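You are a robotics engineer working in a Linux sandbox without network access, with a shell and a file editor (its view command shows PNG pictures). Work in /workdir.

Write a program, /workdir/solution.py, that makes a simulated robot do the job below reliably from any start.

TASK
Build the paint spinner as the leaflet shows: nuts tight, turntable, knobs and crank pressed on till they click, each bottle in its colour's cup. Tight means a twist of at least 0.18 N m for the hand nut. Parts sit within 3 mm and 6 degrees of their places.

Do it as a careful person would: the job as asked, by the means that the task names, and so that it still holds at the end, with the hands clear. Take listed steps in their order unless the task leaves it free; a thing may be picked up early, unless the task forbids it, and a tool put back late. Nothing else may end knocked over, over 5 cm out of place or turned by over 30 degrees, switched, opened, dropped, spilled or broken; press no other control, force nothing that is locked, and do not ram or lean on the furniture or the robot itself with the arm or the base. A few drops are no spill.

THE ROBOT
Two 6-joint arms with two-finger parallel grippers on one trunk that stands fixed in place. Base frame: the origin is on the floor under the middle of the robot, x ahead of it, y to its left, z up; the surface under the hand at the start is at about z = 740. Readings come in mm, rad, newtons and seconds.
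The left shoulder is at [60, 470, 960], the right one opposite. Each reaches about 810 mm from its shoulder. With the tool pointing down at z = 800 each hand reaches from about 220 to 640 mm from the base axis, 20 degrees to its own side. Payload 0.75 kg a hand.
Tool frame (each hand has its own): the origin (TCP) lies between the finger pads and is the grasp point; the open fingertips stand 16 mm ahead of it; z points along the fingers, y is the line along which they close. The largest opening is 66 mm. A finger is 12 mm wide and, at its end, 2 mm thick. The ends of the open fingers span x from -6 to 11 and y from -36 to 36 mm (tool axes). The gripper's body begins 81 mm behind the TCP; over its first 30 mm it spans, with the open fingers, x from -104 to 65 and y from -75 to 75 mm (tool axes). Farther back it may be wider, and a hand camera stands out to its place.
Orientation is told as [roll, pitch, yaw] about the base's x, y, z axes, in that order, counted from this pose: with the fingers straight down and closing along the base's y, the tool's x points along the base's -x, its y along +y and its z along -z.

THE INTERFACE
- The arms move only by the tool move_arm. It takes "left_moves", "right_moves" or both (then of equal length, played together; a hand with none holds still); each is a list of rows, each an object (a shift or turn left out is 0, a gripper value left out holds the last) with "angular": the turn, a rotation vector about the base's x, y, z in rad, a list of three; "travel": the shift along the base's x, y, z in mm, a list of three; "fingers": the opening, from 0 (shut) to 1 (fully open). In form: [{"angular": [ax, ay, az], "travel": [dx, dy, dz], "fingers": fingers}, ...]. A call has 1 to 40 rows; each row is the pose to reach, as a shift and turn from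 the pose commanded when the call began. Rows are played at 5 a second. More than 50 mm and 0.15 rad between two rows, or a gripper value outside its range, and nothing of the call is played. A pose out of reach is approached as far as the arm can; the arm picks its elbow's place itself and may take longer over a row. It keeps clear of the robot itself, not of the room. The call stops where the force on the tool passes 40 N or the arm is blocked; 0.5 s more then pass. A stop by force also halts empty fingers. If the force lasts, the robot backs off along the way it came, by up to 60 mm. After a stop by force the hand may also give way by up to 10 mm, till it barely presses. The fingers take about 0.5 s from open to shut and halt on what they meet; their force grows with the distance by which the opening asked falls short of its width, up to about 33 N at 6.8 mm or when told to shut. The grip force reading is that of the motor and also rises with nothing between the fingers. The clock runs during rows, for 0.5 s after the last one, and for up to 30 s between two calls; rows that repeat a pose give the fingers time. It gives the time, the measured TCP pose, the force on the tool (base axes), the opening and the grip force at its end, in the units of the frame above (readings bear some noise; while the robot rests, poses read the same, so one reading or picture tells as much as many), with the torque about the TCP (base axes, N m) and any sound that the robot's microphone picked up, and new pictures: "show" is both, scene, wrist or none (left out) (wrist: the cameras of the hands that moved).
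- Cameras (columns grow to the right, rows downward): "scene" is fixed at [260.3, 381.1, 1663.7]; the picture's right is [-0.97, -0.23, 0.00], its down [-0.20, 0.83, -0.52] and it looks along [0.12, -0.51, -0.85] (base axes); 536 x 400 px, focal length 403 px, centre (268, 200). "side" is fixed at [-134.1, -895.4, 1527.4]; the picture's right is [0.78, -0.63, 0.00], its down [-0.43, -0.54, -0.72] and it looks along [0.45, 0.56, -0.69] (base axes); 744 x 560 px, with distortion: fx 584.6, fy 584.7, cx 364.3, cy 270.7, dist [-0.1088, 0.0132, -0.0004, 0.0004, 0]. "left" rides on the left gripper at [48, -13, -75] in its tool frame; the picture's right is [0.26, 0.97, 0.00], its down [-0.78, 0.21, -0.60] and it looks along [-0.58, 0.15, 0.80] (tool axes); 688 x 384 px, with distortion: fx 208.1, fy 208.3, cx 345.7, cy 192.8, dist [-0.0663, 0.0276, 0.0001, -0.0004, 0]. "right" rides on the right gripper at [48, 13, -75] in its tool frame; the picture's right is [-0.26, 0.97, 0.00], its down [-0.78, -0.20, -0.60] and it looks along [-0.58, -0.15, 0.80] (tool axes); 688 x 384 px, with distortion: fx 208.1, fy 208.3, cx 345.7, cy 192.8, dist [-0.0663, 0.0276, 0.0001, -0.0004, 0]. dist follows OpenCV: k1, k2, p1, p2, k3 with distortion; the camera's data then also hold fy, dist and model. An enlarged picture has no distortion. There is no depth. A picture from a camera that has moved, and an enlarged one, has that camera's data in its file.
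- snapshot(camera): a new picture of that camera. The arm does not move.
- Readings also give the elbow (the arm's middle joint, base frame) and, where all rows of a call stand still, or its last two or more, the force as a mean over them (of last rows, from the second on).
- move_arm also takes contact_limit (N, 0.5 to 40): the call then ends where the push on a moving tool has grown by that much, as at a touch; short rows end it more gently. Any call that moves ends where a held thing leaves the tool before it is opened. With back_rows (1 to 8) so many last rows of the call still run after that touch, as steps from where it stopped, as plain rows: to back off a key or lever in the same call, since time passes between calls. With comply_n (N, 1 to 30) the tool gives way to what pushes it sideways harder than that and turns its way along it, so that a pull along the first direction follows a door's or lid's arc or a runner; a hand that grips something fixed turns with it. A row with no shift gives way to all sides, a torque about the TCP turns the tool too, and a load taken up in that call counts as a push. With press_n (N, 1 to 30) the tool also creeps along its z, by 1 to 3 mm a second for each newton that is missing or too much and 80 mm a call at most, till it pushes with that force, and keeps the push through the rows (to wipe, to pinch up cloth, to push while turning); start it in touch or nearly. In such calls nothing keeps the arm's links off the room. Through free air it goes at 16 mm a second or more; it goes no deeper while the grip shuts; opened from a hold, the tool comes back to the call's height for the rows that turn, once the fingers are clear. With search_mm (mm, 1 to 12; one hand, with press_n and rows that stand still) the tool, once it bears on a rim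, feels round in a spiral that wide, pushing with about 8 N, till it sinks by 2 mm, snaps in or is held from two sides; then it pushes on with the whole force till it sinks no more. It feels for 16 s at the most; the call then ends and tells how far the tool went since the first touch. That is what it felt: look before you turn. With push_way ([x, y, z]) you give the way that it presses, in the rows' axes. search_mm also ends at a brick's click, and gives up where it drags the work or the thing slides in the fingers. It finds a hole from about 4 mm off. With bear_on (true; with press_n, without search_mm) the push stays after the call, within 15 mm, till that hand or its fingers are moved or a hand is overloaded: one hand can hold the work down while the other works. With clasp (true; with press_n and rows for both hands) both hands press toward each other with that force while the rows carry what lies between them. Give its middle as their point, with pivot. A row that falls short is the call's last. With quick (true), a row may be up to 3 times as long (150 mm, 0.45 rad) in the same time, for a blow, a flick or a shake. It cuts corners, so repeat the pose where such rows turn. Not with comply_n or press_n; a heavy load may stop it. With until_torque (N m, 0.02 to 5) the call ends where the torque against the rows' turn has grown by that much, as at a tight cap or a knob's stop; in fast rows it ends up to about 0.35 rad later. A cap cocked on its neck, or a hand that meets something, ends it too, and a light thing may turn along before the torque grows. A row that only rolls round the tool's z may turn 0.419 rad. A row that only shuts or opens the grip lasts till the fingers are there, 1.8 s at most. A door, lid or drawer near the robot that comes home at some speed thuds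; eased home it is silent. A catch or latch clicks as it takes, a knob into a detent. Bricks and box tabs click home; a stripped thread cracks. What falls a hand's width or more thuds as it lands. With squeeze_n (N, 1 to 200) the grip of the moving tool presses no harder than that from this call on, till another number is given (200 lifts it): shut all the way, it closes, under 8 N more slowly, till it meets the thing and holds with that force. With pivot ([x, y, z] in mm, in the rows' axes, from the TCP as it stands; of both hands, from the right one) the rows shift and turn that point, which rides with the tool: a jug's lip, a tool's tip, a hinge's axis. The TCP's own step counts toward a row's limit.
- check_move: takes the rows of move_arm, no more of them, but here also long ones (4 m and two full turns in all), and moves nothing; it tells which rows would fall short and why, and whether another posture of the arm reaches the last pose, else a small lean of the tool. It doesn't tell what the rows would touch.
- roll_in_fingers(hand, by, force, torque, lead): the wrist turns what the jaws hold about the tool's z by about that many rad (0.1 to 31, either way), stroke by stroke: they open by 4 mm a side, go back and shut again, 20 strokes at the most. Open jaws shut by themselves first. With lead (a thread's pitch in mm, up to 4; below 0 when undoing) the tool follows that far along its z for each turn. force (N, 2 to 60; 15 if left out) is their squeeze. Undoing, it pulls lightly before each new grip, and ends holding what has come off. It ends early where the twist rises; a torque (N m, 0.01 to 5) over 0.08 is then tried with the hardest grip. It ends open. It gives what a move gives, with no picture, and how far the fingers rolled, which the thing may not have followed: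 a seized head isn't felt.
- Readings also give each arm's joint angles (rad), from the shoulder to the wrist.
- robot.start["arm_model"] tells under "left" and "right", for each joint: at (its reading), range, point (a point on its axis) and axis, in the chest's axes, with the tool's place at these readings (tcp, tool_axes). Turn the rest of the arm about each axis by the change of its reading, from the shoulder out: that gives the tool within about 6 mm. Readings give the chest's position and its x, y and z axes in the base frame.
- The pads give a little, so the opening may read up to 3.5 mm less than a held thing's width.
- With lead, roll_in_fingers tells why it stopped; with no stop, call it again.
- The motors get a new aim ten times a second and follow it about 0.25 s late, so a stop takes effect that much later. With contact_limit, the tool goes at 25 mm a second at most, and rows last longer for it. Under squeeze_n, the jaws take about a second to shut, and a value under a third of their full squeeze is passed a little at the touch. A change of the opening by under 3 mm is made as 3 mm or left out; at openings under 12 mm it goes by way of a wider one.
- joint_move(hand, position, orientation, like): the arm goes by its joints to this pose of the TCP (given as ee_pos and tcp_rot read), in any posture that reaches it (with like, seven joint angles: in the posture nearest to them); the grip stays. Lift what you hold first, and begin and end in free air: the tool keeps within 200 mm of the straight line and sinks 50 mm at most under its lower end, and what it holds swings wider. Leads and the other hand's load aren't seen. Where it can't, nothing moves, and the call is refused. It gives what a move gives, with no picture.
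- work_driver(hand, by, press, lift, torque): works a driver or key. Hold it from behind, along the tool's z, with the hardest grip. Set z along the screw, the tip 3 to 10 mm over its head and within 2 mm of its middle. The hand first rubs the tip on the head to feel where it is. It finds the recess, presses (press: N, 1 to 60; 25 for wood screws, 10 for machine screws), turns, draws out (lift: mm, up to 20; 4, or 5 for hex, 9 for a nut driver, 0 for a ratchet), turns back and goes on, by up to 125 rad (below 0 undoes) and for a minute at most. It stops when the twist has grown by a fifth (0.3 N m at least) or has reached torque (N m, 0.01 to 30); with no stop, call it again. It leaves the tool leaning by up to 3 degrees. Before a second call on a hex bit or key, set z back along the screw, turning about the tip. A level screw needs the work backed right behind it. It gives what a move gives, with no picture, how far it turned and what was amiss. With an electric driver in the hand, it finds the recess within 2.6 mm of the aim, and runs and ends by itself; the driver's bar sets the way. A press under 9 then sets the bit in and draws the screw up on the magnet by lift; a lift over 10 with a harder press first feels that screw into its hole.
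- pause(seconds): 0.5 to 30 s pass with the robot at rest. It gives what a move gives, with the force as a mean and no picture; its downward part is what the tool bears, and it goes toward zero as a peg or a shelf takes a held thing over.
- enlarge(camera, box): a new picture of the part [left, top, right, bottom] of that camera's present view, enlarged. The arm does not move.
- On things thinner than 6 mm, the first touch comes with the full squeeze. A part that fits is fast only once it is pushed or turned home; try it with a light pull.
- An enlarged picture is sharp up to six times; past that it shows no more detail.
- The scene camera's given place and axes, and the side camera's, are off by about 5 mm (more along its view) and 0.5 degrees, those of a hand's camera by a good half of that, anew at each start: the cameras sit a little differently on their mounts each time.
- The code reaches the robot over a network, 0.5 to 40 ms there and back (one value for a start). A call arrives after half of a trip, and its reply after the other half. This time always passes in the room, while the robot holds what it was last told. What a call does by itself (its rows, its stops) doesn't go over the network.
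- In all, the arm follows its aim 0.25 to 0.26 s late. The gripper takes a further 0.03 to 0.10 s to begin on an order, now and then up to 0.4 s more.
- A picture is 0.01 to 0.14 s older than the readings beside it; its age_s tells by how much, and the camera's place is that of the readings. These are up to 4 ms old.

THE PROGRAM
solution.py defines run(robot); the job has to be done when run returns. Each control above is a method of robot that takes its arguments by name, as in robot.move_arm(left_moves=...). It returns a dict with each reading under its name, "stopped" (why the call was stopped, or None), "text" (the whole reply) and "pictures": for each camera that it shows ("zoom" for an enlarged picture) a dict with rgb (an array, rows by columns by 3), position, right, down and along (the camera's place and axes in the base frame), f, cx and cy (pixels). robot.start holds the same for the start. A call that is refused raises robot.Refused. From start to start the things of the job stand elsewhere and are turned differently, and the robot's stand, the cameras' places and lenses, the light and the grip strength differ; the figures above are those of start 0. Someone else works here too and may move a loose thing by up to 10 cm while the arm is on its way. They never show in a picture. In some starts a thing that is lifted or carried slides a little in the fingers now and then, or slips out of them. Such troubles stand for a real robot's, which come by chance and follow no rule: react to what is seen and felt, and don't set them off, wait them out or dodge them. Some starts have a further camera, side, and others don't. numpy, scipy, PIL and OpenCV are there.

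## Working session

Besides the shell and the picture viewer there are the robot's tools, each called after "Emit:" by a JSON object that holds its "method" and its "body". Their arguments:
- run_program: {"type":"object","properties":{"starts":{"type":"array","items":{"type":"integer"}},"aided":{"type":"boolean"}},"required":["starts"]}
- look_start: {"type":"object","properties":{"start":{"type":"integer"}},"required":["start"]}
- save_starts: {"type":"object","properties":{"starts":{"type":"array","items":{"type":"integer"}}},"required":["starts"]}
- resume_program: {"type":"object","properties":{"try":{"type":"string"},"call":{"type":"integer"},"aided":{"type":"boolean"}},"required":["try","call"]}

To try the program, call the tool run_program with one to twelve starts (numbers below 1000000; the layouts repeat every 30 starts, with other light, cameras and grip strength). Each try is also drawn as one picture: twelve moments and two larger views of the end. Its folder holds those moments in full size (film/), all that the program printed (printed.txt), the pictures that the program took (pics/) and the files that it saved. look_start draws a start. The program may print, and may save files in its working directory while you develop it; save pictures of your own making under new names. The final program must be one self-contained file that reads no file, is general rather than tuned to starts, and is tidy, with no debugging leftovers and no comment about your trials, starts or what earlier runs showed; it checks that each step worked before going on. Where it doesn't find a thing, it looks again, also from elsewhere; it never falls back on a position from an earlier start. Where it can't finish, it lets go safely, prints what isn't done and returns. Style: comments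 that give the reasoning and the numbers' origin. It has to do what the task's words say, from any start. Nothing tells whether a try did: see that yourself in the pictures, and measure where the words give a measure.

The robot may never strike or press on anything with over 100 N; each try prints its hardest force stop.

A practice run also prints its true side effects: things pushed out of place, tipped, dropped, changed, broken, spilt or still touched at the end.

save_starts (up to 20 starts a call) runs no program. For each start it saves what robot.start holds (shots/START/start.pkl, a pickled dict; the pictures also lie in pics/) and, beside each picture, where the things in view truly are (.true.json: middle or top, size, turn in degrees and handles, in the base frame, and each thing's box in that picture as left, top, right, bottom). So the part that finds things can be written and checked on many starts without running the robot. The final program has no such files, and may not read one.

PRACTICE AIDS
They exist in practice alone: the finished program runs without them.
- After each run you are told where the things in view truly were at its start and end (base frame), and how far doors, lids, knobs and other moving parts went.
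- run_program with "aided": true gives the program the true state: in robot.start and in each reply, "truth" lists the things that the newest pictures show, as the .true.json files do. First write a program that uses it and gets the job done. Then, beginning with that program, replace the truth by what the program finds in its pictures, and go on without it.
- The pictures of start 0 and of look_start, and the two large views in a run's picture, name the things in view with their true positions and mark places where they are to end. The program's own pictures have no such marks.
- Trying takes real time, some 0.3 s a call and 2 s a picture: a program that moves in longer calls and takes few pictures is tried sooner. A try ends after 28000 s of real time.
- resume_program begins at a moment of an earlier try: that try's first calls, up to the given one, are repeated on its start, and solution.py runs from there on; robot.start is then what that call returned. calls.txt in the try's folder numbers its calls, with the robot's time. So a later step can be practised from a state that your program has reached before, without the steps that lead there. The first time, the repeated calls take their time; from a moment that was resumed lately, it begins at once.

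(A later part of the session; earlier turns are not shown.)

```bash
cd /workdir; cat src/k_hands.py
```

```text
# ---------------------------------------------------------------------------------------------
# Taking parts, setting them down and bringing them to their seats.
# ---------------------------------------------------------------------------------------------

def way_out(tool):
    """The direction in which the open fingers slide off a part: as near to upward as their pads allow."""
    return unit(UPWARD - tool[:3, 1] * tool[2, 1])


OVER = {"bridge": 9.5, "guard": 18}     # these first pass loosely over the spindle, so much higher up
PLATE_RIM = box_points((-154, -84, 0), (154, 84, 1), 40)[::2]


class Builder(Bench):
    def __init__(self, robot):
        super().__init__(robot)
        self.fitted = {}

    def take(self, arm, part, hold):
        """Picks a part up and measures how it sits in the hand."""
        grip, opening = GRIPS[part.kind], opening_for(part.kind)
        out = way_out(part.M @ hold)
        self.travel(self.use(arm), offset(part.M @ hold, 35 * out), opening)
        before = part.M
        view = arm.look(part.middle, 1.1 * part.shape.size + 35)
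        prior = resting_belief(0.005, 1.5) if part.shape.size < 80 else resting_belief(0.03)
        if self.see([view], part, prior, resting_belief(0.05, 5), 14) < GOOD_FIT:
            raise Mishap("isn't where it was")
        if part.kind not in NOT_ROUND:              # a round part's turn about its axis doesn't matter
            hold = pose(rz(-heading((inv(before) @ part.M)[:3, 0]))) @ hold
        goal = part.M @ hold
        arm.approach(offset(goal, 22 * out), 10 * out, within=1.0, tries=2)
        short = lambda: (arm.tool - goal)[:3, 3] @ out
        arm.move(goal, 5)
        if short() > 2 and arm.force[2] < 5:
            arm.move(goal, 5)
        if short() > 3.5:
            raise Mishap("blocked the fingers")
        arm.fingers(0, grip.squeeze)
        if abs(arm.width - grip.width + 1) > 3:
            arm.fingers(opening)
            raise Mishap("wasn't between the fingers")
        arm.load = part
        part.put(part.M, arm)
        arm.move(raised(arm.tool, 8), 4)
        arm.move(raised(arm.tool, 22), 10)
        self.check_load(arm)

    def check_load(self, arm):
        """Measures how the load sits in the hand."""
        part, tool = arm.load, arm.tool
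        view = arm.look(part.middle, 1.1 * part.shape.size + 20)
        pads = tool[:3, :3], apply(tool, (0, 0, 8)) - part.M[:3, 3]
        prior = belief(0.006 if part.shape.size < 45 else 0.03, (2.5, 1.5, 2), *pads)
        if self.see([view], part, prior, belief((0.1, 0.25, 0.1), (4, 1.5, 5), *pads), least=FAIR_FIT) < FAIR_FIT:
            raise Mishap("can't be seen in the hand")
        if GRIPS[part.kind].radius:                 # by convention, a wall is held on the part's +y
            part.local = part.local @ pose(rz(heading(inv(part.local)[:3, 3]) - np.pi / 2))
        if part.kind == "grip":
            self.check_ends(view, part)

    def let_go(self, arm, carrier):
        part, arm.load = arm.load, None
        part.put(part.M, carrier)
        arm.fingers(opening_for(part.kind))
        arm.move(offset(arm.tool, 25 * way_out(arm.tool)), 8)

    def sink(self, arm, goal, past=3.0):
        """Lowers the hand toward a pose in short stretches, which the soft joints turn into a push
        of 15 N at the most. Returns how far above the pose it is held up."""
        height = arm.tool[2, 3] - goal[2, 3]
        while True:
            before, aim = height, max(height - 7, -past)
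            arm.move(raised(goal, aim), 3.5, learn=False)
            height = arm.tool[2, 3] - goal[2, 3]
            if height < 1 - past or height > before - 1 or (arm.force[2] > 6 and height > aim + 2):
                return height

    def set_down(self, arm, stops):
        """Puts the load down in the handiest of these poses."""
        part, room = arm.load, self.room()
        tools = np.concatenate([alike(part.kind, M) for M in stops]) @ inv(part.local)
        cost = effort(arm, room, raised(tools, 2), opening_for(part.kind))
        if cost.min() == np.inf:
            cost = effort(arm, room, raised(tools, 8), opening_for(part.kind), 20)
        if cost.min() == np.inf:
            raise Mishap("has no place to be put down")
        self.travel(arm, raised(tools[cost.argmin()], 25))
        self.sink(arm, tools[cost.argmin()], 6 if part.kind != "dish" else 0)
        self.let_go(arm, None)

    def sight_pose(self, arm, goal, X):
        """The nearest pose to one above the goal from which the camera sees the place X, and a
        good part of the base, past the fingers and their load."""
        marks = np.r_[X + np.r_[14 * SPINS[::4, :3, 0], [(0, 0, -12)]], apply(self.base.M, PLATE_RIM)]
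        offsets = [np.r_[far * rz(a)[:2, 0], up] for far in (0, 20, 35, 50, 70, 90, 115) for up in (0, 20, 45)
                   for a in (np.radians(range(0, 360, 30)) if far else [0])]
        poses = np.array([offset(goal, d) for d in sorted(offsets, key=np.linalg.norm)])
        good = within_range(arm.joints_for(poses))
        good &= self.room().clearance(raised(poses, -4), self.moving_points(arm)) > 3
        fingers = finger_shape(arm.width)
        near = [(part.shape, part.M) for part in self.things(arm.load)
                if part.carrier is self.base and np.linalg.norm(part.middle - X) < 130]
        best = []
        for M in poses[good]:
            camera = M @ arm.mount
            eye, seen = camera[:3, 3], apply(inv(camera), marks)
            rays, far = unit(marks - eye), np.linalg.norm(marks - eye, axis=1)
            shown = (abs(seen[:, :2]) < seen[:, 2:] * (1.2, 0.75)).all(1)
            for shape, N in [(fingers, M), (arm.load.shape, M @ arm.load.local)] + near:
                shown &= shape.hit(apply(inv(N), eye), rays @ N[:3, :3]) > far - 22
            best.append((shown[:7].mean() + min(shown[7:].mean(), 0.25), M))
            if best[-1][0] >= 1.25:
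                break
        return max(best, key=lambda b: b[0], default=(0, raised(goal, 45)))[1]

    def see_base(self, view):
        """Measures the base anew, by its own edges and those of the large parts on it."""
        riders = [self.fitted[kind] for kind in ("bridge", "guard") if kind in self.fitted]
        whole = Group([(BASE, np.eye(4))] + [(part.shape, part.local) for part in riders])
        others = [(part.shape, part.M) for part in self.things(self.base, *riders) if part.carrier is not None]
        found = []
        for turn, place, rounds in ((0.03, 6, (6,)), (0.1, 15, COARSE), (0.2, 40, (60, 40) + COARSE)):
            prior = belief((0.005, 0.005, turn), (place, place, 2.5))
            M = sharpen([view], whole, fit([view], whole, self.base.M, prior, rounds, others)[0], prior, others)
            found.append((merit_of([view], whole, M, others, 0.15), M))
            if found[-1][0] > 0.7:
                break
        merit, M = max(found, key=lambda f: f[0])
        if merit < GOOD_FIT:
            raise Mishap("lost sight of the base")
        self.base.put(M, None)
        return merit

    def see_host(self, arm, host, X):
        """Measures the base and, most exactly near the place X, the part that takes the next one."""
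        views = [arm.look(), arm.look(X, 70)]
        self.see_base(views[0])
        if host is self.base:
            prior = belief((0.003, 0.003, 0.004), (1.2, 1.2, 0.8))
            host.put(fit(views, FITTINGS, host.M, prior, (4, 4, 3, 2), self.in_front(host))[0], None)
        else:
            self.see(views[1:], host, belief((0.004, 0.004, 0.1 if host.kind == "crank" else 0.004), (1, 1, 0.7)))
        return views

    def meshing(self, arm, step, seat):
        """The seat, turned by under half a tooth so that the teeth fall between those of its mate."""
        mate = self.fitted["crank gear" if step.kind == "double gear" else "double gear"]
        self.see([arm.look(mate.middle, 125)], mate, belief((0.004, 0.004, 0.1), (0.4, 0.4, 0.4)))
        turn_of = lambda M: heading((inv(self.base.M) @ M)[:3, 0])
        wanted = np.pi / 10 - 3 * (turn_of(mate.M) - np.pi)
        return seat @ pose(rz(wrap(wanted - turn_of(seat), 2 * np.pi / arm.load.shape.tooth_count)))

    def bring_over(self, arm, step):
        """Takes the load to just above where it enters, by sight. Returns the tool's pose at the seat."""
        part, host = arm.load, self.fitted[step.host]
        seats = lambda: seats_for(step, host.M, self.base.M)
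        costs = seat_costs(arm, self.room(), step, seats(), inv(part.local)[None])[0]
        if costs.min() == np.inf:
            costs = seat_costs(arm, self.room(), step._replace(spare=0), seats(), raised(inv(part.local), 4)[None])[0]
        if costs.min() == np.inf:
            raise Mishap("sits badly in the hand")
        seat = seats()[0][costs.argmin()]
        clear = step.entry + OVER.get(step.kind, 0) + 3 - (seat[2, 3] - apply(host.M, step.seat)[2])
        X = apply(host.M, step.seat) + (0, 0, step.entry)
        if step.kind in OVER:
            X = apply(self.base.M, (SPINDLE_X, PIN_Y, 60))
        self.travel(arm, self.sight_pose(arm, raised(seat @ inv(part.local), clear + 8), X))
        self.see_host(arm, host, X)
        self.check_load(arm)
        seat = seats()[0][costs.argmin()]
        if step.kind in ("double gear", "spindle"):
            seat = self.meshing(arm, step, seat)
        self.travel(arm, raised(seat @ inv(part.local), clear + 12))
        self.check_load(arm)
        arm.approach(raised(seat @ inv(part.local), clear), 10 * UPWARD)
        return seat @ inv(part.local)
```

```bash
cd /workdir; cat src/l_job.py; cat exp/dbg.py exp/e7.py
```

```text
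# ---------------------------------------------------------------------------------------------
# The job.
# ---------------------------------------------------------------------------------------------

CLICKS = ("turntable", "knob", "crank", "grip")
NUT_RUN, NUT_PITCH = 7.0, 1.0       # a nut drops on to its thread so far above its seat
LAST_STROKE = 0.4                   # rad: so little that the base, should it turn along, stays in place
TIGHT = 0.33                        # N m: the 0.18 asked for, and what the joints' friction may take


def longest_run(good):
    """The start and the length of the longest stretch of true values round a ring."""
    edges = np.flatnonzero(np.diff(np.r_[0, good, good, 0]))
    return max(zip(edges[::2], edges[1::2] - edges[::2]), key=lambda run: run[1], default=(0, 0))


class Job(Builder):
    def work_in(self, arm, step, goal):
        """Lowers the load on to its seat, freeing it where it catches. Returns the height left."""
        kind = step.kind
        left = lambda: arm.tool[2, 3] - goal[2, 3]
        home = {"nut": NUT_RUN + 2, "bridge": -9}.get(kind, 5 if kind in CLICKS else 2.5)
        turns = list(np.radians((12, -12, 6, -6, 18)))
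        self.sink(arm, goal)
        note("sunk", left(), (arm.tool - goal)[:2, 3])
        for attempt in range(5):
            if left() < home or (kind == "bridge" and attempt and left() < 1.8):
                break
            if left() > step.entry - 2.5:
                arm.feel_round(3 if kind != "guard" else 5)
                goal = offset(goal, (arm.tool - goal)[:3, 3] * (1, 1, 0))
                note("searched", left())
            elif kind in ("double gear", "spindle"):
                turned = goal @ arm.load.local @ pose(rz(turns[attempt])) @ inv(arm.load.local)
                arm.move(raised(arm.tool, 5), 4, learn=False)
                arm.move(raised(turned, left()), 8, learn=False)
                self.sink(arm, turned)
                note("turned", left())
            else:
                arm.bear(4)
                arm.wiggle(0.7 * attempt, 3 + attempt / 2, 0.2 * (kind == "bridge"))
                note("wiggled", left(), arm.force)
                self.sink(arm, goal)
                note("sunk", left())
        return left()

    def press(self, arm):
        """Pushes down ever harder, to just under the force at which the robot stops."""
        for force in (12, 17, 22, 26, 29, 31, 31):
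            arm.push(force)
        note("pressed", arm.force, arm.clicks)
        arm.bear(4)

    def press_with_tips(self, part):
        """Presses on the middle of a part's top with shut fingers."""
        X, room = part.shape.points, self.room(part)
        top = apply(part.M, UPWARD * X[np.hypot(X[:, 0], X[:, 1]) < 3, 2].max())
        tools = np.array([pose(hand_axes(k * SPIN, lean), top) @ shift(-1, 0, -TIP)
                          for lean in (0, 0.17, 0.35, 0.52) for k in range(len(SPINS))])
        costs = np.array([effort(arm, room, tools, 0) + 15 * (1 + tools[:, 2, 2]) for arm in self.arms])
        k, best = np.unravel_index(costs.argmin(), costs.shape)
        arm, hold = self.use(self.arms[k]), inv(part.M) @ tools[best]
        self.travel(arm, raised(part.M @ hold, 35), WIDE_OPEN)
        self.see_host(arm, part, top)
        arm.fingers(0, 20)
        arm.approach(raised(part.M @ hold, 8), 10 * UPWARD)
        self.sink(arm, part.M @ hold, 6)
        self.press(arm)
        arm.move(raised(arm.tool, 35), 8)
        arm.fingers(WIDE_OPEN)

    def on_seat(self, arm, part, step):
        """Tells whether the part that the hand has just let go is seen on its seat."""
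        seat = lambda: apply(self.fitted[step.host].M, step.seat) + UPWARD * NUT_RUN * (step.kind == "nut")
        upright = inv(self.base.M) @ pose(swing(part.M[:3, 2], UPWARD) @ part.M[:3, :3], seat())
        for again in (False, True):
            if again:
                self.look_from_above(arm, part.middle, 170 + part.shape.size / 3)
                self.see_base(arm.look())
            part.local = upright
            view = arm.look(part.middle, 1.1 * part.shape.size + 25)
            merit = self.see([view], part, belief((0.01, 0.01, 0.1), 1), belief(0.1, (3, 3, 6)), least=FAIR_FIT)
            miss = part.M[:3, 3] - seat()
            note("seen on seat", merit, miss, np.degrees(tilt_of(part.M)))
            if merit > FAIR_FIT and np.linalg.norm(miss * (1, 1, 0.7)) < 3 and tilt_of(part.M) < min(0.1, 8 / part.shape.size):
                return True
        return False

    def insert(self, arm, step):
        part, clicks = arm.load, self.clicks()
        goal = self.bring_over(arm, step)
        note("over", (arm.tool - goal)[:3, 3], np.degrees(difference(arm.tool, goal)[:3]))
        height = self.sink(arm, goal, 0.5) if step.kind == "dish" else self.work_in(arm, step, goal)
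        if height > {"nut": NUT_RUN + 3}.get(step.kind, 6 if step.kind in CLICKS else 3):
            raise Mishap("won't go down")
        if step.kind == "dish":
            note("sunk", height)
            self.check_load(arm)
        if step.kind in CLICKS:
            self.press(arm)
        self.let_go(arm, self.base)
        seated = self.on_seat(arm, part, step)
        if step.kind in CLICKS:
            if self.clicks() == clicks and np.linalg.norm(part.M[:3, 3] - apply(self.fitted[step.host].M, step.seat)) < 7:
                self.press_with_tips(part)
                seated = self.on_seat(arm, part, step)
            seated |= self.clicks() > clicks
        if not seated:
            part.put(part.M, None)
            raise Mishap("isn't on its seat")

    def clicks(self):
        return sum(arm.clicks for arm in self.arms)

    def stroke_for(self, nut, seat):
        """The arm, the hold and the range of turns about the post that give the longest stroke."""
        G, own = holds("nut")
        G, room, options = raised(G, 1.5) @ shift(x=1), self.room(nut), []
        turns = np.array([pose(rz(a)) for a in np.radians(range(0, 360, 5))])
        for arm in self.arms:
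            poses = (seat @ turns)[None] @ G[:, None]
            good = (effort(arm, room, poses, opening_for("nut"), 40) < 2.5) & (arm.joints_for(poses.reshape(-1, 4, 4))[:, 4] > 0.4).reshape(len(G), -1)
            for hold, cost, (first, count) in zip(G, own, map(longest_run, good)):
                middle, half = np.radians(5 * (first + (count - 1) / 2)), min(np.radians(5 * (count - 1) / 2), 2.3)
                options.append((half / (1 + cost), arm, hold, middle + half, middle - half))
        best = max(options, key=lambda option: option[0])
        if best[3] - best[4] < 0.4:
            raise Failure("no hand can turn the nut")
        return best[1:]

    def run_down(self, arm, path):
        """A light stroke, till the nut resists. Returns the share of it that was made."""
        if arm.follow(path, learn=False, until_torque=0.12):
            return 1.0
        return np.linalg.norm(np.array(path) - arm.q, axis=1).argmin() / len(path)

    def wrench(self, arm, turned_by, axis):
        """A short, hard stroke in steps that each add no more twist than is missing. Returns the twist reached."""
        angle, twists = 0.0, [0.0]
        while angle < LAST_STROKE and np.mean(twists[-2:]) < TIGHT:
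            more = np.clip(TIGHT + 0.06 - twists[-1], 0.02, 0.3) / STIFFNESS[5]
            arm.send([arm.command + turned_by(angle + more) - turned_by(angle)] * 2)
            angle += more
            twists.append(arm.twist_about(axis))
        note("wrench", angle, np.array(twists))
        return np.mean(twists[-2:])

    def tighten(self, nut, step):
        """Screws a nut down, stroke by stroke. Each stroke begins with the same approach from
        above, so that the joints' friction doesn't let the hand wander."""
        arm, hold, start, end = self.stroke_for(nut, self.base.M @ shift(*step.seat))
        note("strokes", arm.side, np.degrees(tilt_of(hold @ pose(DOWN))), hold[:3, 3], start, end)
        opening, place, turned, snug = opening_for("nut"), np.array(step.seat), 0.0, False
        thread = lambda a: pose(rz(a), (0, 0, a * NUT_PITCH / 2 / np.pi))
        tool = lambda a: raised(self.base.M @ pose(rz(a), place), max(NUT_RUN - thread(turned)[2, 3], 0) / 2) @ hold
        self.travel(self.use(arm), raised(tool(start), 30), opening)
        self.see_host(arm, self.base, nut.middle)
        self.see([arm.look(nut.middle, 55)], nut, belief((0.004, 0.004, 0.3), (2, 2, 0.5)))
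        place[:2] = nut.local[:2, 3]
        for _ in range(int(2 * np.pi * (NUT_RUN + 4) / NUT_PITCH / (start - end)) + 12):
            first = min((start + end + LAST_STROKE) / 2, start) if snug else start
            try:
                arm.swing_to(arm.joints_for(raised(tool(first), 26)))
                self.see_base(arm.look())
                arm.approach(raised(tool(first), 16), 10 * UPWARD, within=1.5, tries=2)
                arm.move(tool(first), 5)
                arm.fingers(0, 33 if snug else 8)
                if abs(arm.width - GRIPS["nut"].width + 0.5) > 2:
                    raise Mishap("wasn't between the fingers")
                frame = arm.tool @ inv(hold)
                note("gripped", (arm.tool - tool(first))[:3, 3], arm.width)
                turned_by = lambda a: arm.joints_for(frame @ thread(-a) @ hold)
                if snug:
                    twist = self.wrench(arm, turned_by, frame[:3, 3])
                    snug = twist > 0.1
                else:
                    share = self.run_down(arm, [turned_by(a) for a in np.linspace(0, start - end, int((start - end) / 0.12) + 2)])
                    turned, twist, snug = turned + share * (start - end), 0, share < 1
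                    note("stroke", turned, arm.twist_about(frame[:3, 3]), arm.width, (arm.tool @ inv(hold) - frame)[:3, 3], arm.force)
            except Mishap as mishap:
                note("mishap", mishap)
                twist = 0
            if twist:
                arm.send([arm.command - arm.lead_for(twist=-twist)] * 2)
            arm.fingers(opening)
            arm.move(raised(arm.tool, 26), 8)
            if twist >= TIGHT:
                nut.local = shift(*place)
                self.see_base(arm.look())
                return
        raise Failure("the nut doesn't get tight")

    def fetch(self, step, part, avoid):
        """Gets a part into a hand in a hold that suits its seat, by way of stops if need be."""
        for _ in range(4):
            self.locate(part)
            room = self.room(part)
            seats = seats_for(step, self.fitted[step.host].M, self.base.M)
            askew = part.shape.size < 45 and 0.1 < tilt_of(part.M) < 1.45
            move = plan(self.arms, part, room, self.usable,
                        lambda arm, G: seat_costs(arm, room, step, seats, G).min(1), avoid, askew)
            note("plan", step.kind, move.cost, move.arm.side, np.degrees(tilt_of(part.M)), np.degrees(tilt_of(move.hold @ pose(DOWN))),
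                 move.hold[:3, 3], move.stop if move.stop is None else move.stop[:3, 3])
            avoid.append(part.M @ move.hold)
            self.take(move.arm, part, move.hold)
            avoid.pop()
            if move.stop is None:
                return
            self.set_down(move.arm, [move.stop])
        raise Mishap("was put down again and again")

    def recover(self, part, regrip):
        """Gets the hands clear after a mishap. A part that is still held stays so, unless regrip."""
        for arm in self.arms:
            if arm.load and ("left the tool" in arm.reply["text"] or arm.width < GRIPS[part.kind].width - 3):
                arm.load = None
                part.put(raised(part.M, MAT - part.M[2, 3]), None)
            if arm.tool[2, 3] < PLATE + 130:
                arm.move(offset(arm.tool, (15 if arm.load else 35) * way_out(arm.tool)), 8)
            if arm.load:
                try:
                    self.check_load(arm)
                except Mishap:
                    regrip = True
                if regrip:
                    self.set_down(arm, stops_for(part, part.M, self.room(), self.usable))

    def carry_out(self, step):
        seat = apply(self.fitted[step.host].M, step.seat)
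        part = min((part for part in self.parts if part.kind == step.kind and part.carrier is None),
                   key=lambda part: np.linalg.norm(part.middle - seat))
        avoid = []
        for attempt in range(6):
            try:
                if part.carrier is None:
                    self.fetch(step, part, avoid)
                self.insert(part.carrier, step)
                self.fitted[step.kind] = part
                break
            except Mishap as mishap:
                note("mishap", mishap)
                self.recover(part, attempt % 2)
        else:
            raise Failure(f"the {step.kind} couldn't be fitted")
        if step.kind == "nut":
            self.tighten(part, step)

    def steps(self):
        """The leaflet's steps. It leaves the bottles' order free: the hand doesn't have to reach over one."""
        reach = lambda step: min(np.linalg.norm(apply(self.base.M, step.seat) - shoulder) for shoulder in SHOULDER.values())
        return STEPS[:-len(CUPS)] + sorted(STEPS[-len(CUPS):], key=reach, reverse=True)


import pickle,os,time,traceback
np.set_printoptions(precision=2,suppress=True,linewidth=2200)
LOG=open('log.txt','w');ST={'n':0,'t':0,'k':0}
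def _f(a): return '%.2f'%a if isinstance(a,(float,np.floating)) else str(a)
def note(*a): LOG.write('# %d %.0fs '%(ST['n'],ST['t'])+' '.join(map(_f,a))+'\n');LOG.flush()
class Rec:
    def __init__(s,r): s.r=r;s.start=r.start;s.Refused=r.Refused;s.log=[];s.job=None
    def __getattr__(s,n):
        def f(**k):
            ST['n']+=1
            o=getattr(s.r,n)(**k);ST['t']=o.get('t',ST['t'])
            if n!='enlarge':
                h=k.get('hand') or ('left' if 'left_moves' in k else 'right');a=[x for x in s.job.arms if x.side==h][0]
                R=Rotation.from_euler("xyz",o[h+"_tcp_rot"]).as_matrix()@DOWN;M=forward(h,inverse(h,pose(R,o[h+'_ee_pos']))+a.offset)
                rows=k.get(h+'_moves',[]);opt={x:y for x,y in k.items() if not x.endswith('_moves') and x!='push_way'}
                known=('stop','t:','left_','right_','chest','left joints','right joints')
                extra=' | '.join(l for l in o['text'].split('\n') if l.strip() and not l.startswith(known))
                fr=__import__('sys')._getframe(1);st=[]
                while fr and len(st)<6: st.append(fr.f_code.co_name);fr=fr.f_back
                st=[x for x in st if x not in('send','follow','move','run','carry_out','w')]
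                LOG.write('%d %.0fs %s %s r%d %s p%s F%s M%s w%.1f g%.0f %s %s %s\n'%(ST['n'],ST['t'],h[0],'<'.join(st[:2]),len(rows),rows and np.round(rows[-1]['travel'],1),np.round(M[:3,3],1),np.round(o.get(h+'_mean force',o[h+'_force'])),np.array(o[h+'_moment']),o[h+'_grip_width'],o[h+'_finger_force'],opt or '',(o['stopped'] or '')[:110],extra[:420]));LOG.flush()
            s.log.append((n,k,{a:b for a,b in o.items() if a not in('pictures','truth')}));return o
        return f
def overlay(v,items,name,others=()):
    im=(np.clip(v.rgb*v.arm.balance,0,1)**0.8*255).astype(np.uint8)
    for sh,M in items:
        E=Edges(v,sh,M,others,spacing=7)
        for u,o in zip(E.uv,E.outline): cv2.circle(im,tuple(np.round(u*16).astype(int)),14,(0,255,0) if o else (0,255,255),-1,cv2.LINE_AA,4)
    ST['k']+=1;cv2.imwrite('o%04d_%03d_%s.jpg'%(ST['n'],ST['k'],name.replace(' ','_')),im[:,:,::-1])
_see=Bench.see
def w(self,views,part,*a,**k):
    M0=part.M;m=_see(self,views,part,*a,**k);d=difference(part.M,M0)
    note('see',part.kind,__import__('sys')._getframe(1).f_code.co_name,m,'d',np.degrees(d[:3]),d[3:],'at',part.M[:3,3],'tilt',np.degrees(tilt_of(part.M)))
    overlay(views[0],[(part.shape,part.M)],part.kind,self.in_front(part));return m
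Bench.see=w
_sb=Builder.see_base
def w(self,view):
    M0=self.base.M
    try: m=_sb(self,view)
    finally: overlay(view,[(BASE,self.base.M)],'base',self.in_front(self.base))
    d=difference(self.base.M,M0);note('see base',__import__('sys')._getframe(1).f_code.co_name,m,'d',np.degrees(d[:3]),d[3:]);return m
Builder.see_base=w
_sh=Builder.see_host
def w(self,arm,host,X):
    views=_sh(self,arm,host,X)
    if host is self.base: overlay(views[1],[(FITTINGS,self.base.M)],'pin',self.in_front(self.base))
    return views
Builder.see_host=w
ARMK=('offset','squeeze','command','told_mount','mount','mount_doubt','balance','woods','lens','q','width')
def checkpoint(job,name):
    th=job.things();car=lambda p:None if p.carrier is None else p.carrier.side if isinstance(p.carrier,Arm) else th.index(p.carrier)
    rest={k:v for k,v in vars(job).items() if k not in('robot','arms','right','left','base','parts','fitted')}
    d=dict(n=ST['n'],arms=[{k:getattr(a,k) for k in ARMK} for a in job.arms],parts=[(p.kind,p.local,car(p)) for p in th],fitted={k:th.index(p) for k,p in job.fitted.items()},rest=rest)
    import gzip;pickle.dump(d,gzip.open('ck_%s.pkl'%name,'wb',1));note('CHECKPOINT',name)
def drive(robot,job,first=0,last=99):
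    for k,step in list(enumerate(job.steps()))[first:last]:
        checkpoint(job,str(k))
        try: job.carry_out(step)
        except Exception as e:
            note(traceback.format_exc());print(step.kind,repr(e)[:150])
            if any(a.load for a in job.arms) or k<6: break
    else: job.park(*job.arms)
    pickle.dump(robot.log,open('log.pkl','wb'))
def resume(robot,run,k,last=99):
    robot=Rec(robot);robot.job=job=Job.__new__(Job);restore(job,f'/workdir/runs/{run}/ck_{k}.pkl',robot);drive(robot,job,k,last)
def restore(job,fn,robot):
    import gzip;d=pickle.load(gzip.open(fn,'rb'));job.robot=robot;job.arms=[]
    for side,e in zip(('right','left'),d['arms']):
        a=Arm.__new__(Arm);vars(a).update(e);a.robot,a.side,a.load,a.reply,a.clicks=robot,side,None,{'text':''},0;job.arms.append(a)
    job.right,job.left=job.arms;th=[Part(k,M) for k,M,_ in d['parts']]
    for p,(_,_,c) in zip(th,d['parts']):
        if isinstance(c,str): p.carrier=getattr(job,c);p.carrier.load=p
        elif c is not None: p.carrier=th[c]
    job.base,job.parts=th[0],th[1:];job.fitted={k:th[i] for k,i in d['fitted'].items()};vars(job).update(d['rest']);ST['n']=d['n']
def run(robot):
    robot=Rec(robot);robot.job=job=Job(robot)
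    job.survey();job.fitted['base']=job.base
    for p in job.parts: note('found',p.kind,p.middle,np.degrees(tilt_of(p.M)))
    print('parts',len(job.parts),'t',ST['t'])
    drive(robot,job)
```

```bash
cd /workdir; cat src/c_parts.py src/h_room.py src/f_start.py
```

```text
# ---------------------------------------------------------------------------------------------
# The kit. Sizes (mm) and colours were measured in the hand cameras' pictures. A part's frame has
# its origin in the middle of its foot and z along its axis.
# ---------------------------------------------------------------------------------------------

TABLE, MAT, PLATE = 740.0, 746.0, 748.0     # heights of the table, the parts' mats and the base's top
WOOD = np.array([160, 135, 98], np.float32)     # the table's colour, by which the cameras are balanced
HUES = {        # hue and its half width in degrees, least saturation
    "red": (358, 12, 0.34), "orange": (24, 7, 0.56), "yellow": (49, 8, 0.52), "green": (125, 22, 0.3),
    "teal": (175, 14, 0.3), "blue": (215, 15, 0.36), "purple": (268, 16, 0.26), "pink": (340, 11, 0.22),
}


def ramp(x, zero, one):
    return np.clip((x - zero) / (one - zero), 0, 1)


def colour_match(name, h, s, v):
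    band = lambda middle, half: ramp(abs(wrap(h - middle, 360)), half + 6, half - 2)
    if name in HUES:
        middle, half, least = HUES[name]
        return band(middle, half) * ramp(s, least - 0.06, least + 0.06) * ramp(v, 0.05, 0.1)
    blueness = s * np.cos(np.radians(h - 218))
    if name == "plate":
        return ramp(v, 0.68, 0.6) * ramp(v, 0.15, 0.2) * ramp(blueness, -0.06, 0) * ramp(s, 0.35, 0.25)
    if name == "white":
        return ramp(s, 0.32, 0.26) * ramp(v + 0.12 * band(45, 22), 0.5, 0.58)
    if name == "black":
        return np.maximum(ramp(v, 0.48, 0.38) * ramp(s, 0.15, 0.1), ramp(v, 0.19, 0.14) * ramp(s, 0.4, 0.3))
    if name == "wood":
        return band(36, 5) * ramp(s, 0.22, 0.28) * ramp(s, 0.58, 0.52) * ramp(v, 0.15, 0.22)
    if name == "mat":
        return band(12, 16) * ramp(s, 0.09, 0.13) * ramp(s, 0.32, 0.26) * ramp(v, 0.12, 0.18) * ramp(v, 0.62, 0.55)
    return 0 * h


PIN_Y = 10.1                                    # the pins and posts stand in a row along the base's x
CRANK_X, DOUBLE_X, SPINDLE_X, POST_X = 75.3, 15.1, -45.1, 137.5
PIN_TOP, POST_TOP, CUP_TOP = 28.2, 54.5, 17.5
THROW = 29.4                                    # from the crank's hub to its pin
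CUPS = {"red": (48.2, -63), "yellow": (90.3, -63), "blue": (132.4, -63)}
WHEEL = [(41.6, 3.1), (45, 2.1), (47.3, 0.82)]      # the flanks of the 30-tooth wheels
PINION = [(11.6, 2.16), (15, 2.29), (17.5, 0.84)]   # and of the 10-tooth pinions


def rod(r, z0, z1, bevel):
    return [(r, z0), (r, z1 - bevel), (r - bevel, z1), (0, z1)]


def fittings(shape):
    """Adds what stands on the base's plate."""
    for x in (CRANK_X, DOUBLE_X, SPINDLE_X):
        shape.lathe(rod(3, 0, PIN_TOP, 1.6), "steel", (x, PIN_Y), skip=(0, 1))
    for x in (-POST_X, POST_X):
        shape.lathe(rod(3, 0, POST_TOP, 1.3), "steel", (x, PIN_Y), skip=(0, 1))
    for colour, place in CUPS.items():
        shape.lathe([(15.8, 0), (15.8, CUP_TOP), (12.6, CUP_TOP), (12.6, 0)], colour, place, skip=(3,))
    return shape


def bridge_shape():
    shape = Shape().block((-150, -23.1, 0), (150, 23.1, 5.8), "green")
    shape.lathe([(12.55, 5.8), (12.55, 12), (8.1, 12), (8.1, 7)], "green", (SPINDLE_X, 0), skip=(3,))
    for x, r in ((CRANK_X, 10.15), (-POST_X, 3.1), (POST_X, 3.1)):
        shape.lathe([(r + 1, 5.82), (r, 5.82), (r, 5.5)], "green", (x, 0), skip=(0, 2))
    return shape


def nut_shape():
    shape = Shape().teeth(12, [(12, 3.08), (12.8, 0.3)], 6, 14.8, "black")
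    shape.lathe([(12.5, 6), (12.5, 14.5)], "black", skip=(0, 1)).lathe([(0, 0), (7, 0), (7, 6)], "black", skip=(1, 2))
    return shape.lathe([(5, 14.9), (3.25, 14.9), (3.25, 12)], "black", skip=(0, 2))


def bottle_shape(colour):
    return (Shape().lathe([(0, 0), (11, 0), (11.9, 1), (11.9, 46), (7.6, 51.7)], colour, skip=(4,))
            .lathe([(7.6, 51.7), (7.6, 61), (4, 61), (1.9, 75), (0, 75)], "white"))


BASE, FITTINGS = fittings(Shape().sheet(154.7, 84.8, "plate")), fittings(Shape())
SHAPES = {
    "base": BASE,
    "crank gear": Shape().teeth(30, WHEEL, 2.2, 10, "red")
    .lathe([(9.3, 10), (9.3, 50.6), (8.7, 51.2)] + rod(6, 51.2, 60, 0.8), "red"),
    "double gear": Shape().teeth(30, WHEEL, 13.5, 21.2, "yellow")
    .lathe([(9.85, 21.2), (9.85, 32.7), (3.2, 32.7), (3.2, 21.2)], "yellow", skip=(3,))
    .lathe([(0, 0), (11.5, 0), (11.5, 13.5)], "yellow", skip=(1, 2)),
    "spindle": Shape().teeth(10, PINION, 11.9, 21.8, "blue").lathe([(0, 0), (10.4, 0), (10.4, 11.9)], "blue", skip=(2,))
    .lathe([(7.95, 21.8), (7.95, 52.9), (7.35, 53.5)] + rod(5.4, 53.5, 63.8, 0.8), "blue"),
    "spacer": Shape().lathe([(3.4, 0), (8.6, 0), (9, 0.5), (9, 33.3), (8.6, 33.8), (3.4, 33.8), (3.4, 0)], "white", skip=(2, 3)),
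    "bridge": bridge_shape(),
    "nut": nut_shape(),
    "guard": Shape().lathe([(13.6, 0), (67.6, 0), (75.1, 44), (71.9, 44), (65.2, 3), (13.6, 3), (13.6, 0)], "teal"),
    "turntable": Shape().lathe([(0, 0), (38, 0), (38, 3), (8.75, 3), (8, 20.7), (0, 20.7)], "purple"),
    "dish": Shape().lathe([(9.5, 0.3), (40.9, 0), (54.3, 14), (40.7, 0.6), (9.5, 0.3)], "white", skip=(1,)),
    "knob": Shape().lathe([(0, 0), (18.05, 0), (18.05, 2), (13, 2), (13, 20.6), (12.05, 22.55), (0, 22.55)], "pink"),
    "crank": Shape().lathe([(0, 0)] + rod(10.55, 0, 16.6, 1), "orange").block((8, -7.55, 0), (35.9, 7.55, 8.3), "orange")
    .lathe(rod(4, 8.3, 21, 0.6), "orange", (THROW, 0)),
    "grip": Shape().lathe([(4.6, 8), (4.6, 0), (6.9, 0), (7.85, 1), (7.85, 25.4), (6.8, 27.4), (0, 27.4)], "black", skip=(0,)),
    **{colour + " bottle": bottle_shape(colour) for colour in CUPS},
}


# The ways in which each part can rest, as turns from upright about its y (or x) in degrees: the
# faces of its convex hull that have its centre of mass above them.
RESTS = {
    "crank gear": [0], "double gear": [0], "spindle": [0, 105], "spacer": [0, 90], "bridge": [0, (18, 0), (-18, 0)],
    "nut": [0, 35], "guard": [0], "turntable": [0], "dish": [0], "knob": [0, 104], "crank": [0, (90, 0), (-90, 0)],
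    "grip": [0, 90], **{colour + " bottle": [0, 90] for colour in CUPS},
}
NOT_ROUND = ("bridge", "crank")
KIT = list(RESTS) + ["spacer", "nut"]


def resting(kind, rest, yaw, place):
    """The pose of a part that rests so, with its middle over the place."""
    shape = SHAPES[kind]
    about_x, about_y = np.radians(rest if isinstance(rest, tuple) else (0, rest))
    R = rz(yaw) @ ry(about_y) @ rx(about_x)
    return pose(R, place - np.r_[(R @ shape.middle)[:2], (shape.points @ R[2]).min()])


# A finger's sections, from its silhouettes in the other hand's camera: z, least and greatest x,
# and how far it reaches outward from its pad. Then the rest of the hand, as boxes.
TIP = 16.0
SPLAY = 0.1         # the inner faces part by so much a side for each mm from the tip
FINGER = np.array([(TIP, -6, 8, 2.5), (6, -7, 11, 6.5), (-14, -14, 15, 15.5), (-34, -22, 20, 23.5),
                   (-49, -28, 28, 26), (-70, -21, 21, 27)])
HAND_BOXES = [((-35, -78, -97), (25, 78, -71)), ((40, -24, -90), (65, 24, -69)), ((-42, -28, -132), (20, 28, -71)),
              ((-118, -28, -125), (-85, 28, -93)), ((-85, -28, -130), (-42, 28, -103)), ((-42, -42, -230), (42, 42, -143))]


def finger_points(opening, heights):
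    """Points round both fingers at these values of the tool's z."""
    low, high, thick = (np.interp(-np.asarray(heights), -FINGER[:, 0], FINGER[:, k]) for k in (1, 2, 3))
    inner = SPLAY * (TIP - np.asarray(heights))
    ring = [np.c_[low + (high - low) * along, opening / 2 + inner + (thick - inner) * out, heights]
            for along in (0, 0.33, 0.67, 1) for out in (0, 0.5, 1) if along in (0, 1) or out != 0.5]
    return np.concatenate(ring), np.concatenate(ring) * (1, -1, 1)


def finger_shape(opening):
    shape = Shape()
    for (z1, *_), (z0, low, high, thick) in zip(FINGER[:-1], FINGER[1:]):
        inner, outer = opening / 2 + SPLAY * (TIP - z1), opening / 2 + thick
        shape.block((low, inner, z0), (high, outer, z1), "black").block((low, -outer, z0), (high, -inner, z1), "black")
    return shape


# ---------------------------------------------------------------------------------------------
# A map of the table, and of how much room there is above it.
# ---------------------------------------------------------------------------------------------

CELL, MAP_CORNER, MAP_SIZE = 2.0, np.array([40.0, -1100]), (460, 850)
CHART_HEIGHT = 752.0        # every loose part has some of its colour at about this height
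PEG_TOP = 758.0             # the wooden pegs on the mats
UNSEEN = 1000.0             # nothing on the table is higher than the leaflet, at 985
PLATFORM, PLATFORM_X, ARM_FOOT = 840.0, 260.0, 100.0    # nearer than that x there is only the robot's own stand
LEVELS = np.r_[740:752:1, 752:790:2, 790:860:4, 860:1020:15].astype(float)


class Part:
    """A part whose pose rides with its carrier: a hand, the base or nothing."""

    def __init__(self, kind, M):
        self.kind, self.shape, self.carrier, self.local = kind, SHAPES[kind], None, M

    @property
    def M(self):
        return self.local if self.carrier is None else self.carrier.M @ self.local

    def put(self, M, carrier):
        self.carrier, self.local = carrier, M if carrier is None else inv(carrier.M) @ M

    @property
    def middle(self):
        return apply(self.M, self.shape.middle)

    @property
    def points(self):
        return apply(self.M, self.shape.points)


def cells(X):
    return tuple(np.clip((X[..., k] - MAP_CORNER[k]) / CELL + 0.5, 0, MAP_SIZE[k] - 1).astype(int) for k in (0, 1))


def distance_to(mask):
    return np.minimum(cv2.distanceTransform((~mask).astype(np.uint8), cv2.DIST_L2, 5), 1e4) * CELL


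def patch_areas(mask):
    """For each cell, the area of the patch that it belongs to."""
    _, labels, stats, _ = cv2.connectedComponentsWithStats(mask.astype(np.uint8))
    return stats[labels, cv2.CC_STAT_AREA] * CELL ** 2 * mask


def footprint(X):
    """The cells under the convex hull of these points."""
    hull = cv2.convexHull(np.stack(cells(X)[::-1], -1).astype(np.int32))
    return cv2.fillConvexPoly(np.zeros(MAP_SIZE, np.uint8), hull, 1) > 0


def map_to_picture(view, z):
    lens = np.array([[view.f, 0, view.centre[0]], [0, view.f, view.centre[1]], [0, 0, 1]])
    return lens @ view.pose[:3, :3].T @ np.c_[(0, CELL, 0), (CELL, 0, 0), np.r_[MAP_CORNER, z] - view.eye]


def laid_flat(view, image, z):
    """A view's image on the map's grid, as if all that it shows lay at this height."""
    return cv2.warpPerspective((image * (1 - view.hidden)).astype(np.float32), map_to_picture(view, z),
                               MAP_SIZE[::-1], flags=cv2.INTER_LINEAR | cv2.WARP_INVERSE_MAP)


def colour_chart(views, colours):
    """For each colour, the share of the views that show it at each cell. Tall things that only
    look like parts, such as the leaflet's drawings, fall on other cells in each view."""
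    seen, chart = 0, dict.fromkeys(colours, 0)
    for view in views:
        seen = seen + laid_flat(view, 1, CHART_HEIGHT)
        for colour in colours:
            chart[colour] = chart[colour] + laid_flat(view, view.colour(colour), CHART_HEIGHT)
        view.maps.clear()
    return {colour: total / np.maximum(seen, 2.5) for colour, total in chart.items()}


def height_map(views, chart, parts):
    """The heights of all but the parts. Nothing stands in the way of a ray that ends on bare
    table, on a mat or on a known part; two views have to agree on that."""
    steps = np.array([CHART_HEIGHT, 765, 780, 800, 825, 855, 900, 950])
    passes = np.zeros((len(steps),) + MAP_SIZE, np.float32)
    mats = patch_areas(chart["mat"] > 0.5) > 5000               # the leaflet has small patches of their grey
    near_mats = (distance_to(mats) < 25).astype(np.float32)
    for view in views:
        mat = view.colour("mat") * cv2.warpPerspective(near_mats, map_to_picture(view, MAT), tuple(view.size))
        bare = (view.colour("wood") + mat > 0.4).astype(np.uint8)
        for part in parts:
            outline = cv2.convexHull(np.clip(view.project(part.points[::3]), -2e4, 2e4).astype(np.int32))
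            cv2.polylines(cv2.fillConvexPoly(bare, outline, 1), [outline], True, 1, 7)
        specks = np.ones((int(9 * view.f / (view.eye[2] - TABLE)) | 1,) * 2)        # paint, print and borders
        bare = cv2.morphologyEx(cv2.morphologyEx(bare, cv2.MORPH_OPEN, np.ones((3, 3))), cv2.MORPH_CLOSE, specks)
        passes += np.maximum.accumulate([laid_flat(view, bare, z) for z in steps])
        view.maps.clear()
    heights = np.r_[steps, UNSEEN][(passes < 1.5).sum(0)].astype(np.float32)
    wood = patch_areas(chart["wood"] > 0.3)
    pegs = (wood > 0) & (wood < 1200) & ~np.any([footprint(part.points) for part in parts], axis=0)
    low = np.where(distance_to(mats) < distance_to(wood >= 1200) + CELL, np.where(pegs, PEG_TOP, MAT), TABLE)
    heights = np.where(heights > CHART_HEIGHT, heights, low).astype(np.float32)
    near = int((PLATFORM_X - MAP_CORNER[0]) / CELL)
    heights[:near] = np.minimum(heights[:near], PLATFORM)
    for shoulder in SHOULDER.values():
        cv2.circle(heights, [int(k) for k in cells(shoulder)[::-1]], int(ARM_FOOT / CELL), UNSEEN, -1)
    return heights


def with_margin(X, margin):
    return np.c_[X, np.broadcast_to(margin, len(X))]


@cache
def hand_points(opening):
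    """Points on the hand, each with the margin that it needs: rows of x, y, z, margin."""
    fingers = np.concatenate(finger_points(opening, np.r_[16:-20:-3, -20:-71:-8]))
    body = [with_margin(box_points(low, high, spacing), spacing / 2)
            for (low, high), spacing in zip(HAND_BOXES, (14, 9, 18, 14, 18, 20))]
    return np.concatenate([with_margin(fingers, 1 + 0.05 * (TIP - fingers[:, 2]))] + body)


class Room:
    """Tells how far points are, sideways, from whatever is higher than they."""

    def __init__(self, heights, parts):
        self.heights = heights.copy()
        for part in parts:
            X = part.points
            np.maximum.at(self.heights, cells(X), X[:, 2])
        self.field = np.zeros((len(LEVELS) + 1,) + MAP_SIZE, np.uint8)      # in quarters of a mm
        for k, level in enumerate(LEVELS):
            self.field[k + 1] = np.minimum(4 * distance_to(self.heights > level), 255)

    def clearance(self, poses, points):
        """The least room round the points, beyond their margins, at each of the poses."""
        X = points[:, :3] @ np.swapaxes(poses[:, :3, :3], 1, 2) + poses[:, None, :3, 3]
        level = np.searchsorted(LEVELS, X[..., 2] - points[:, 3] + 1)     # the fingertips may just touch the table
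        return (self.field[(level, *cells(X))] / 4 - CELL / 2 - points[:, 3]).min(1)


class Failure(Exception):
    """A step that can't be done."""


def find_base(arm, views):
    """Looks over the table from high up till the base shows."""
    for bearing, reach in ((0.5, 480), (0.9, 560), (0.1, 480), (0.5, 680), (0.5, 330), (1.2, 560), (-0.3, 480)):
        way = rz(bearing)[:, 0]
        X = np.r_[(SHOULDER[arm.side] + way * reach)[:2], PLATE]
        arm.swing_to(looking_from(arm, SHOULDER[arm.side] + way * 0.6 * reach + (0, 0, 340), X, 0), WIDE_OPEN)
        view = arm.look(X, 520)
        view.note_wood()
        views.append(view)
        sighting = spot_base(view)
        if sighting:
            M = view.pose @ sighting[1]
            return pose(rz(heading(M[:3, 0])), (*M[:2, 3], PLATE))
    raise Failure("the base wasn't found")


def calibrate_arms(arms, views):
    """Finds the base, calibrates both arms on it and returns its pose."""
    right, left = arms
    left.swing_to(PARKED["left"], WIDE_OPEN)
    base, sightings = find_base(right, views), []
    for arm, inward in ((right, 1), (left, -1)):
        count = len(sightings)
        bearing = heading(base[:3, 3] - SHOULDER[arm.side])
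        for reach, aside, height, roll in CALIBRATION_POSES:
            wrist = np.r_[(SHOULDER[arm.side] + rz(bearing + inward * aside)[:, 0] * reach)[:2], height]
            q = looking_from(arm, wrist, base[:3, 3], roll)
            if within_range(q):
                arm.swing_to(q)
                view = arm.look(base[:3, 3], 300)
                view.note_wood()
                views.append(view)
                sighting = sight_base(view, base)
                if sighting:
                    sightings.append(sighting)
                    base = calibrate(arms, sightings, base)[0]
        if len(sightings) < count + 4:
            raise Failure(f"the {arm.side} hand's camera couldn't be calibrated")
        arm.mount_doubt = 1.2
        arm.swing_to(PARKED[arm.side])
    for view in views:
        view.update()
    return base
```

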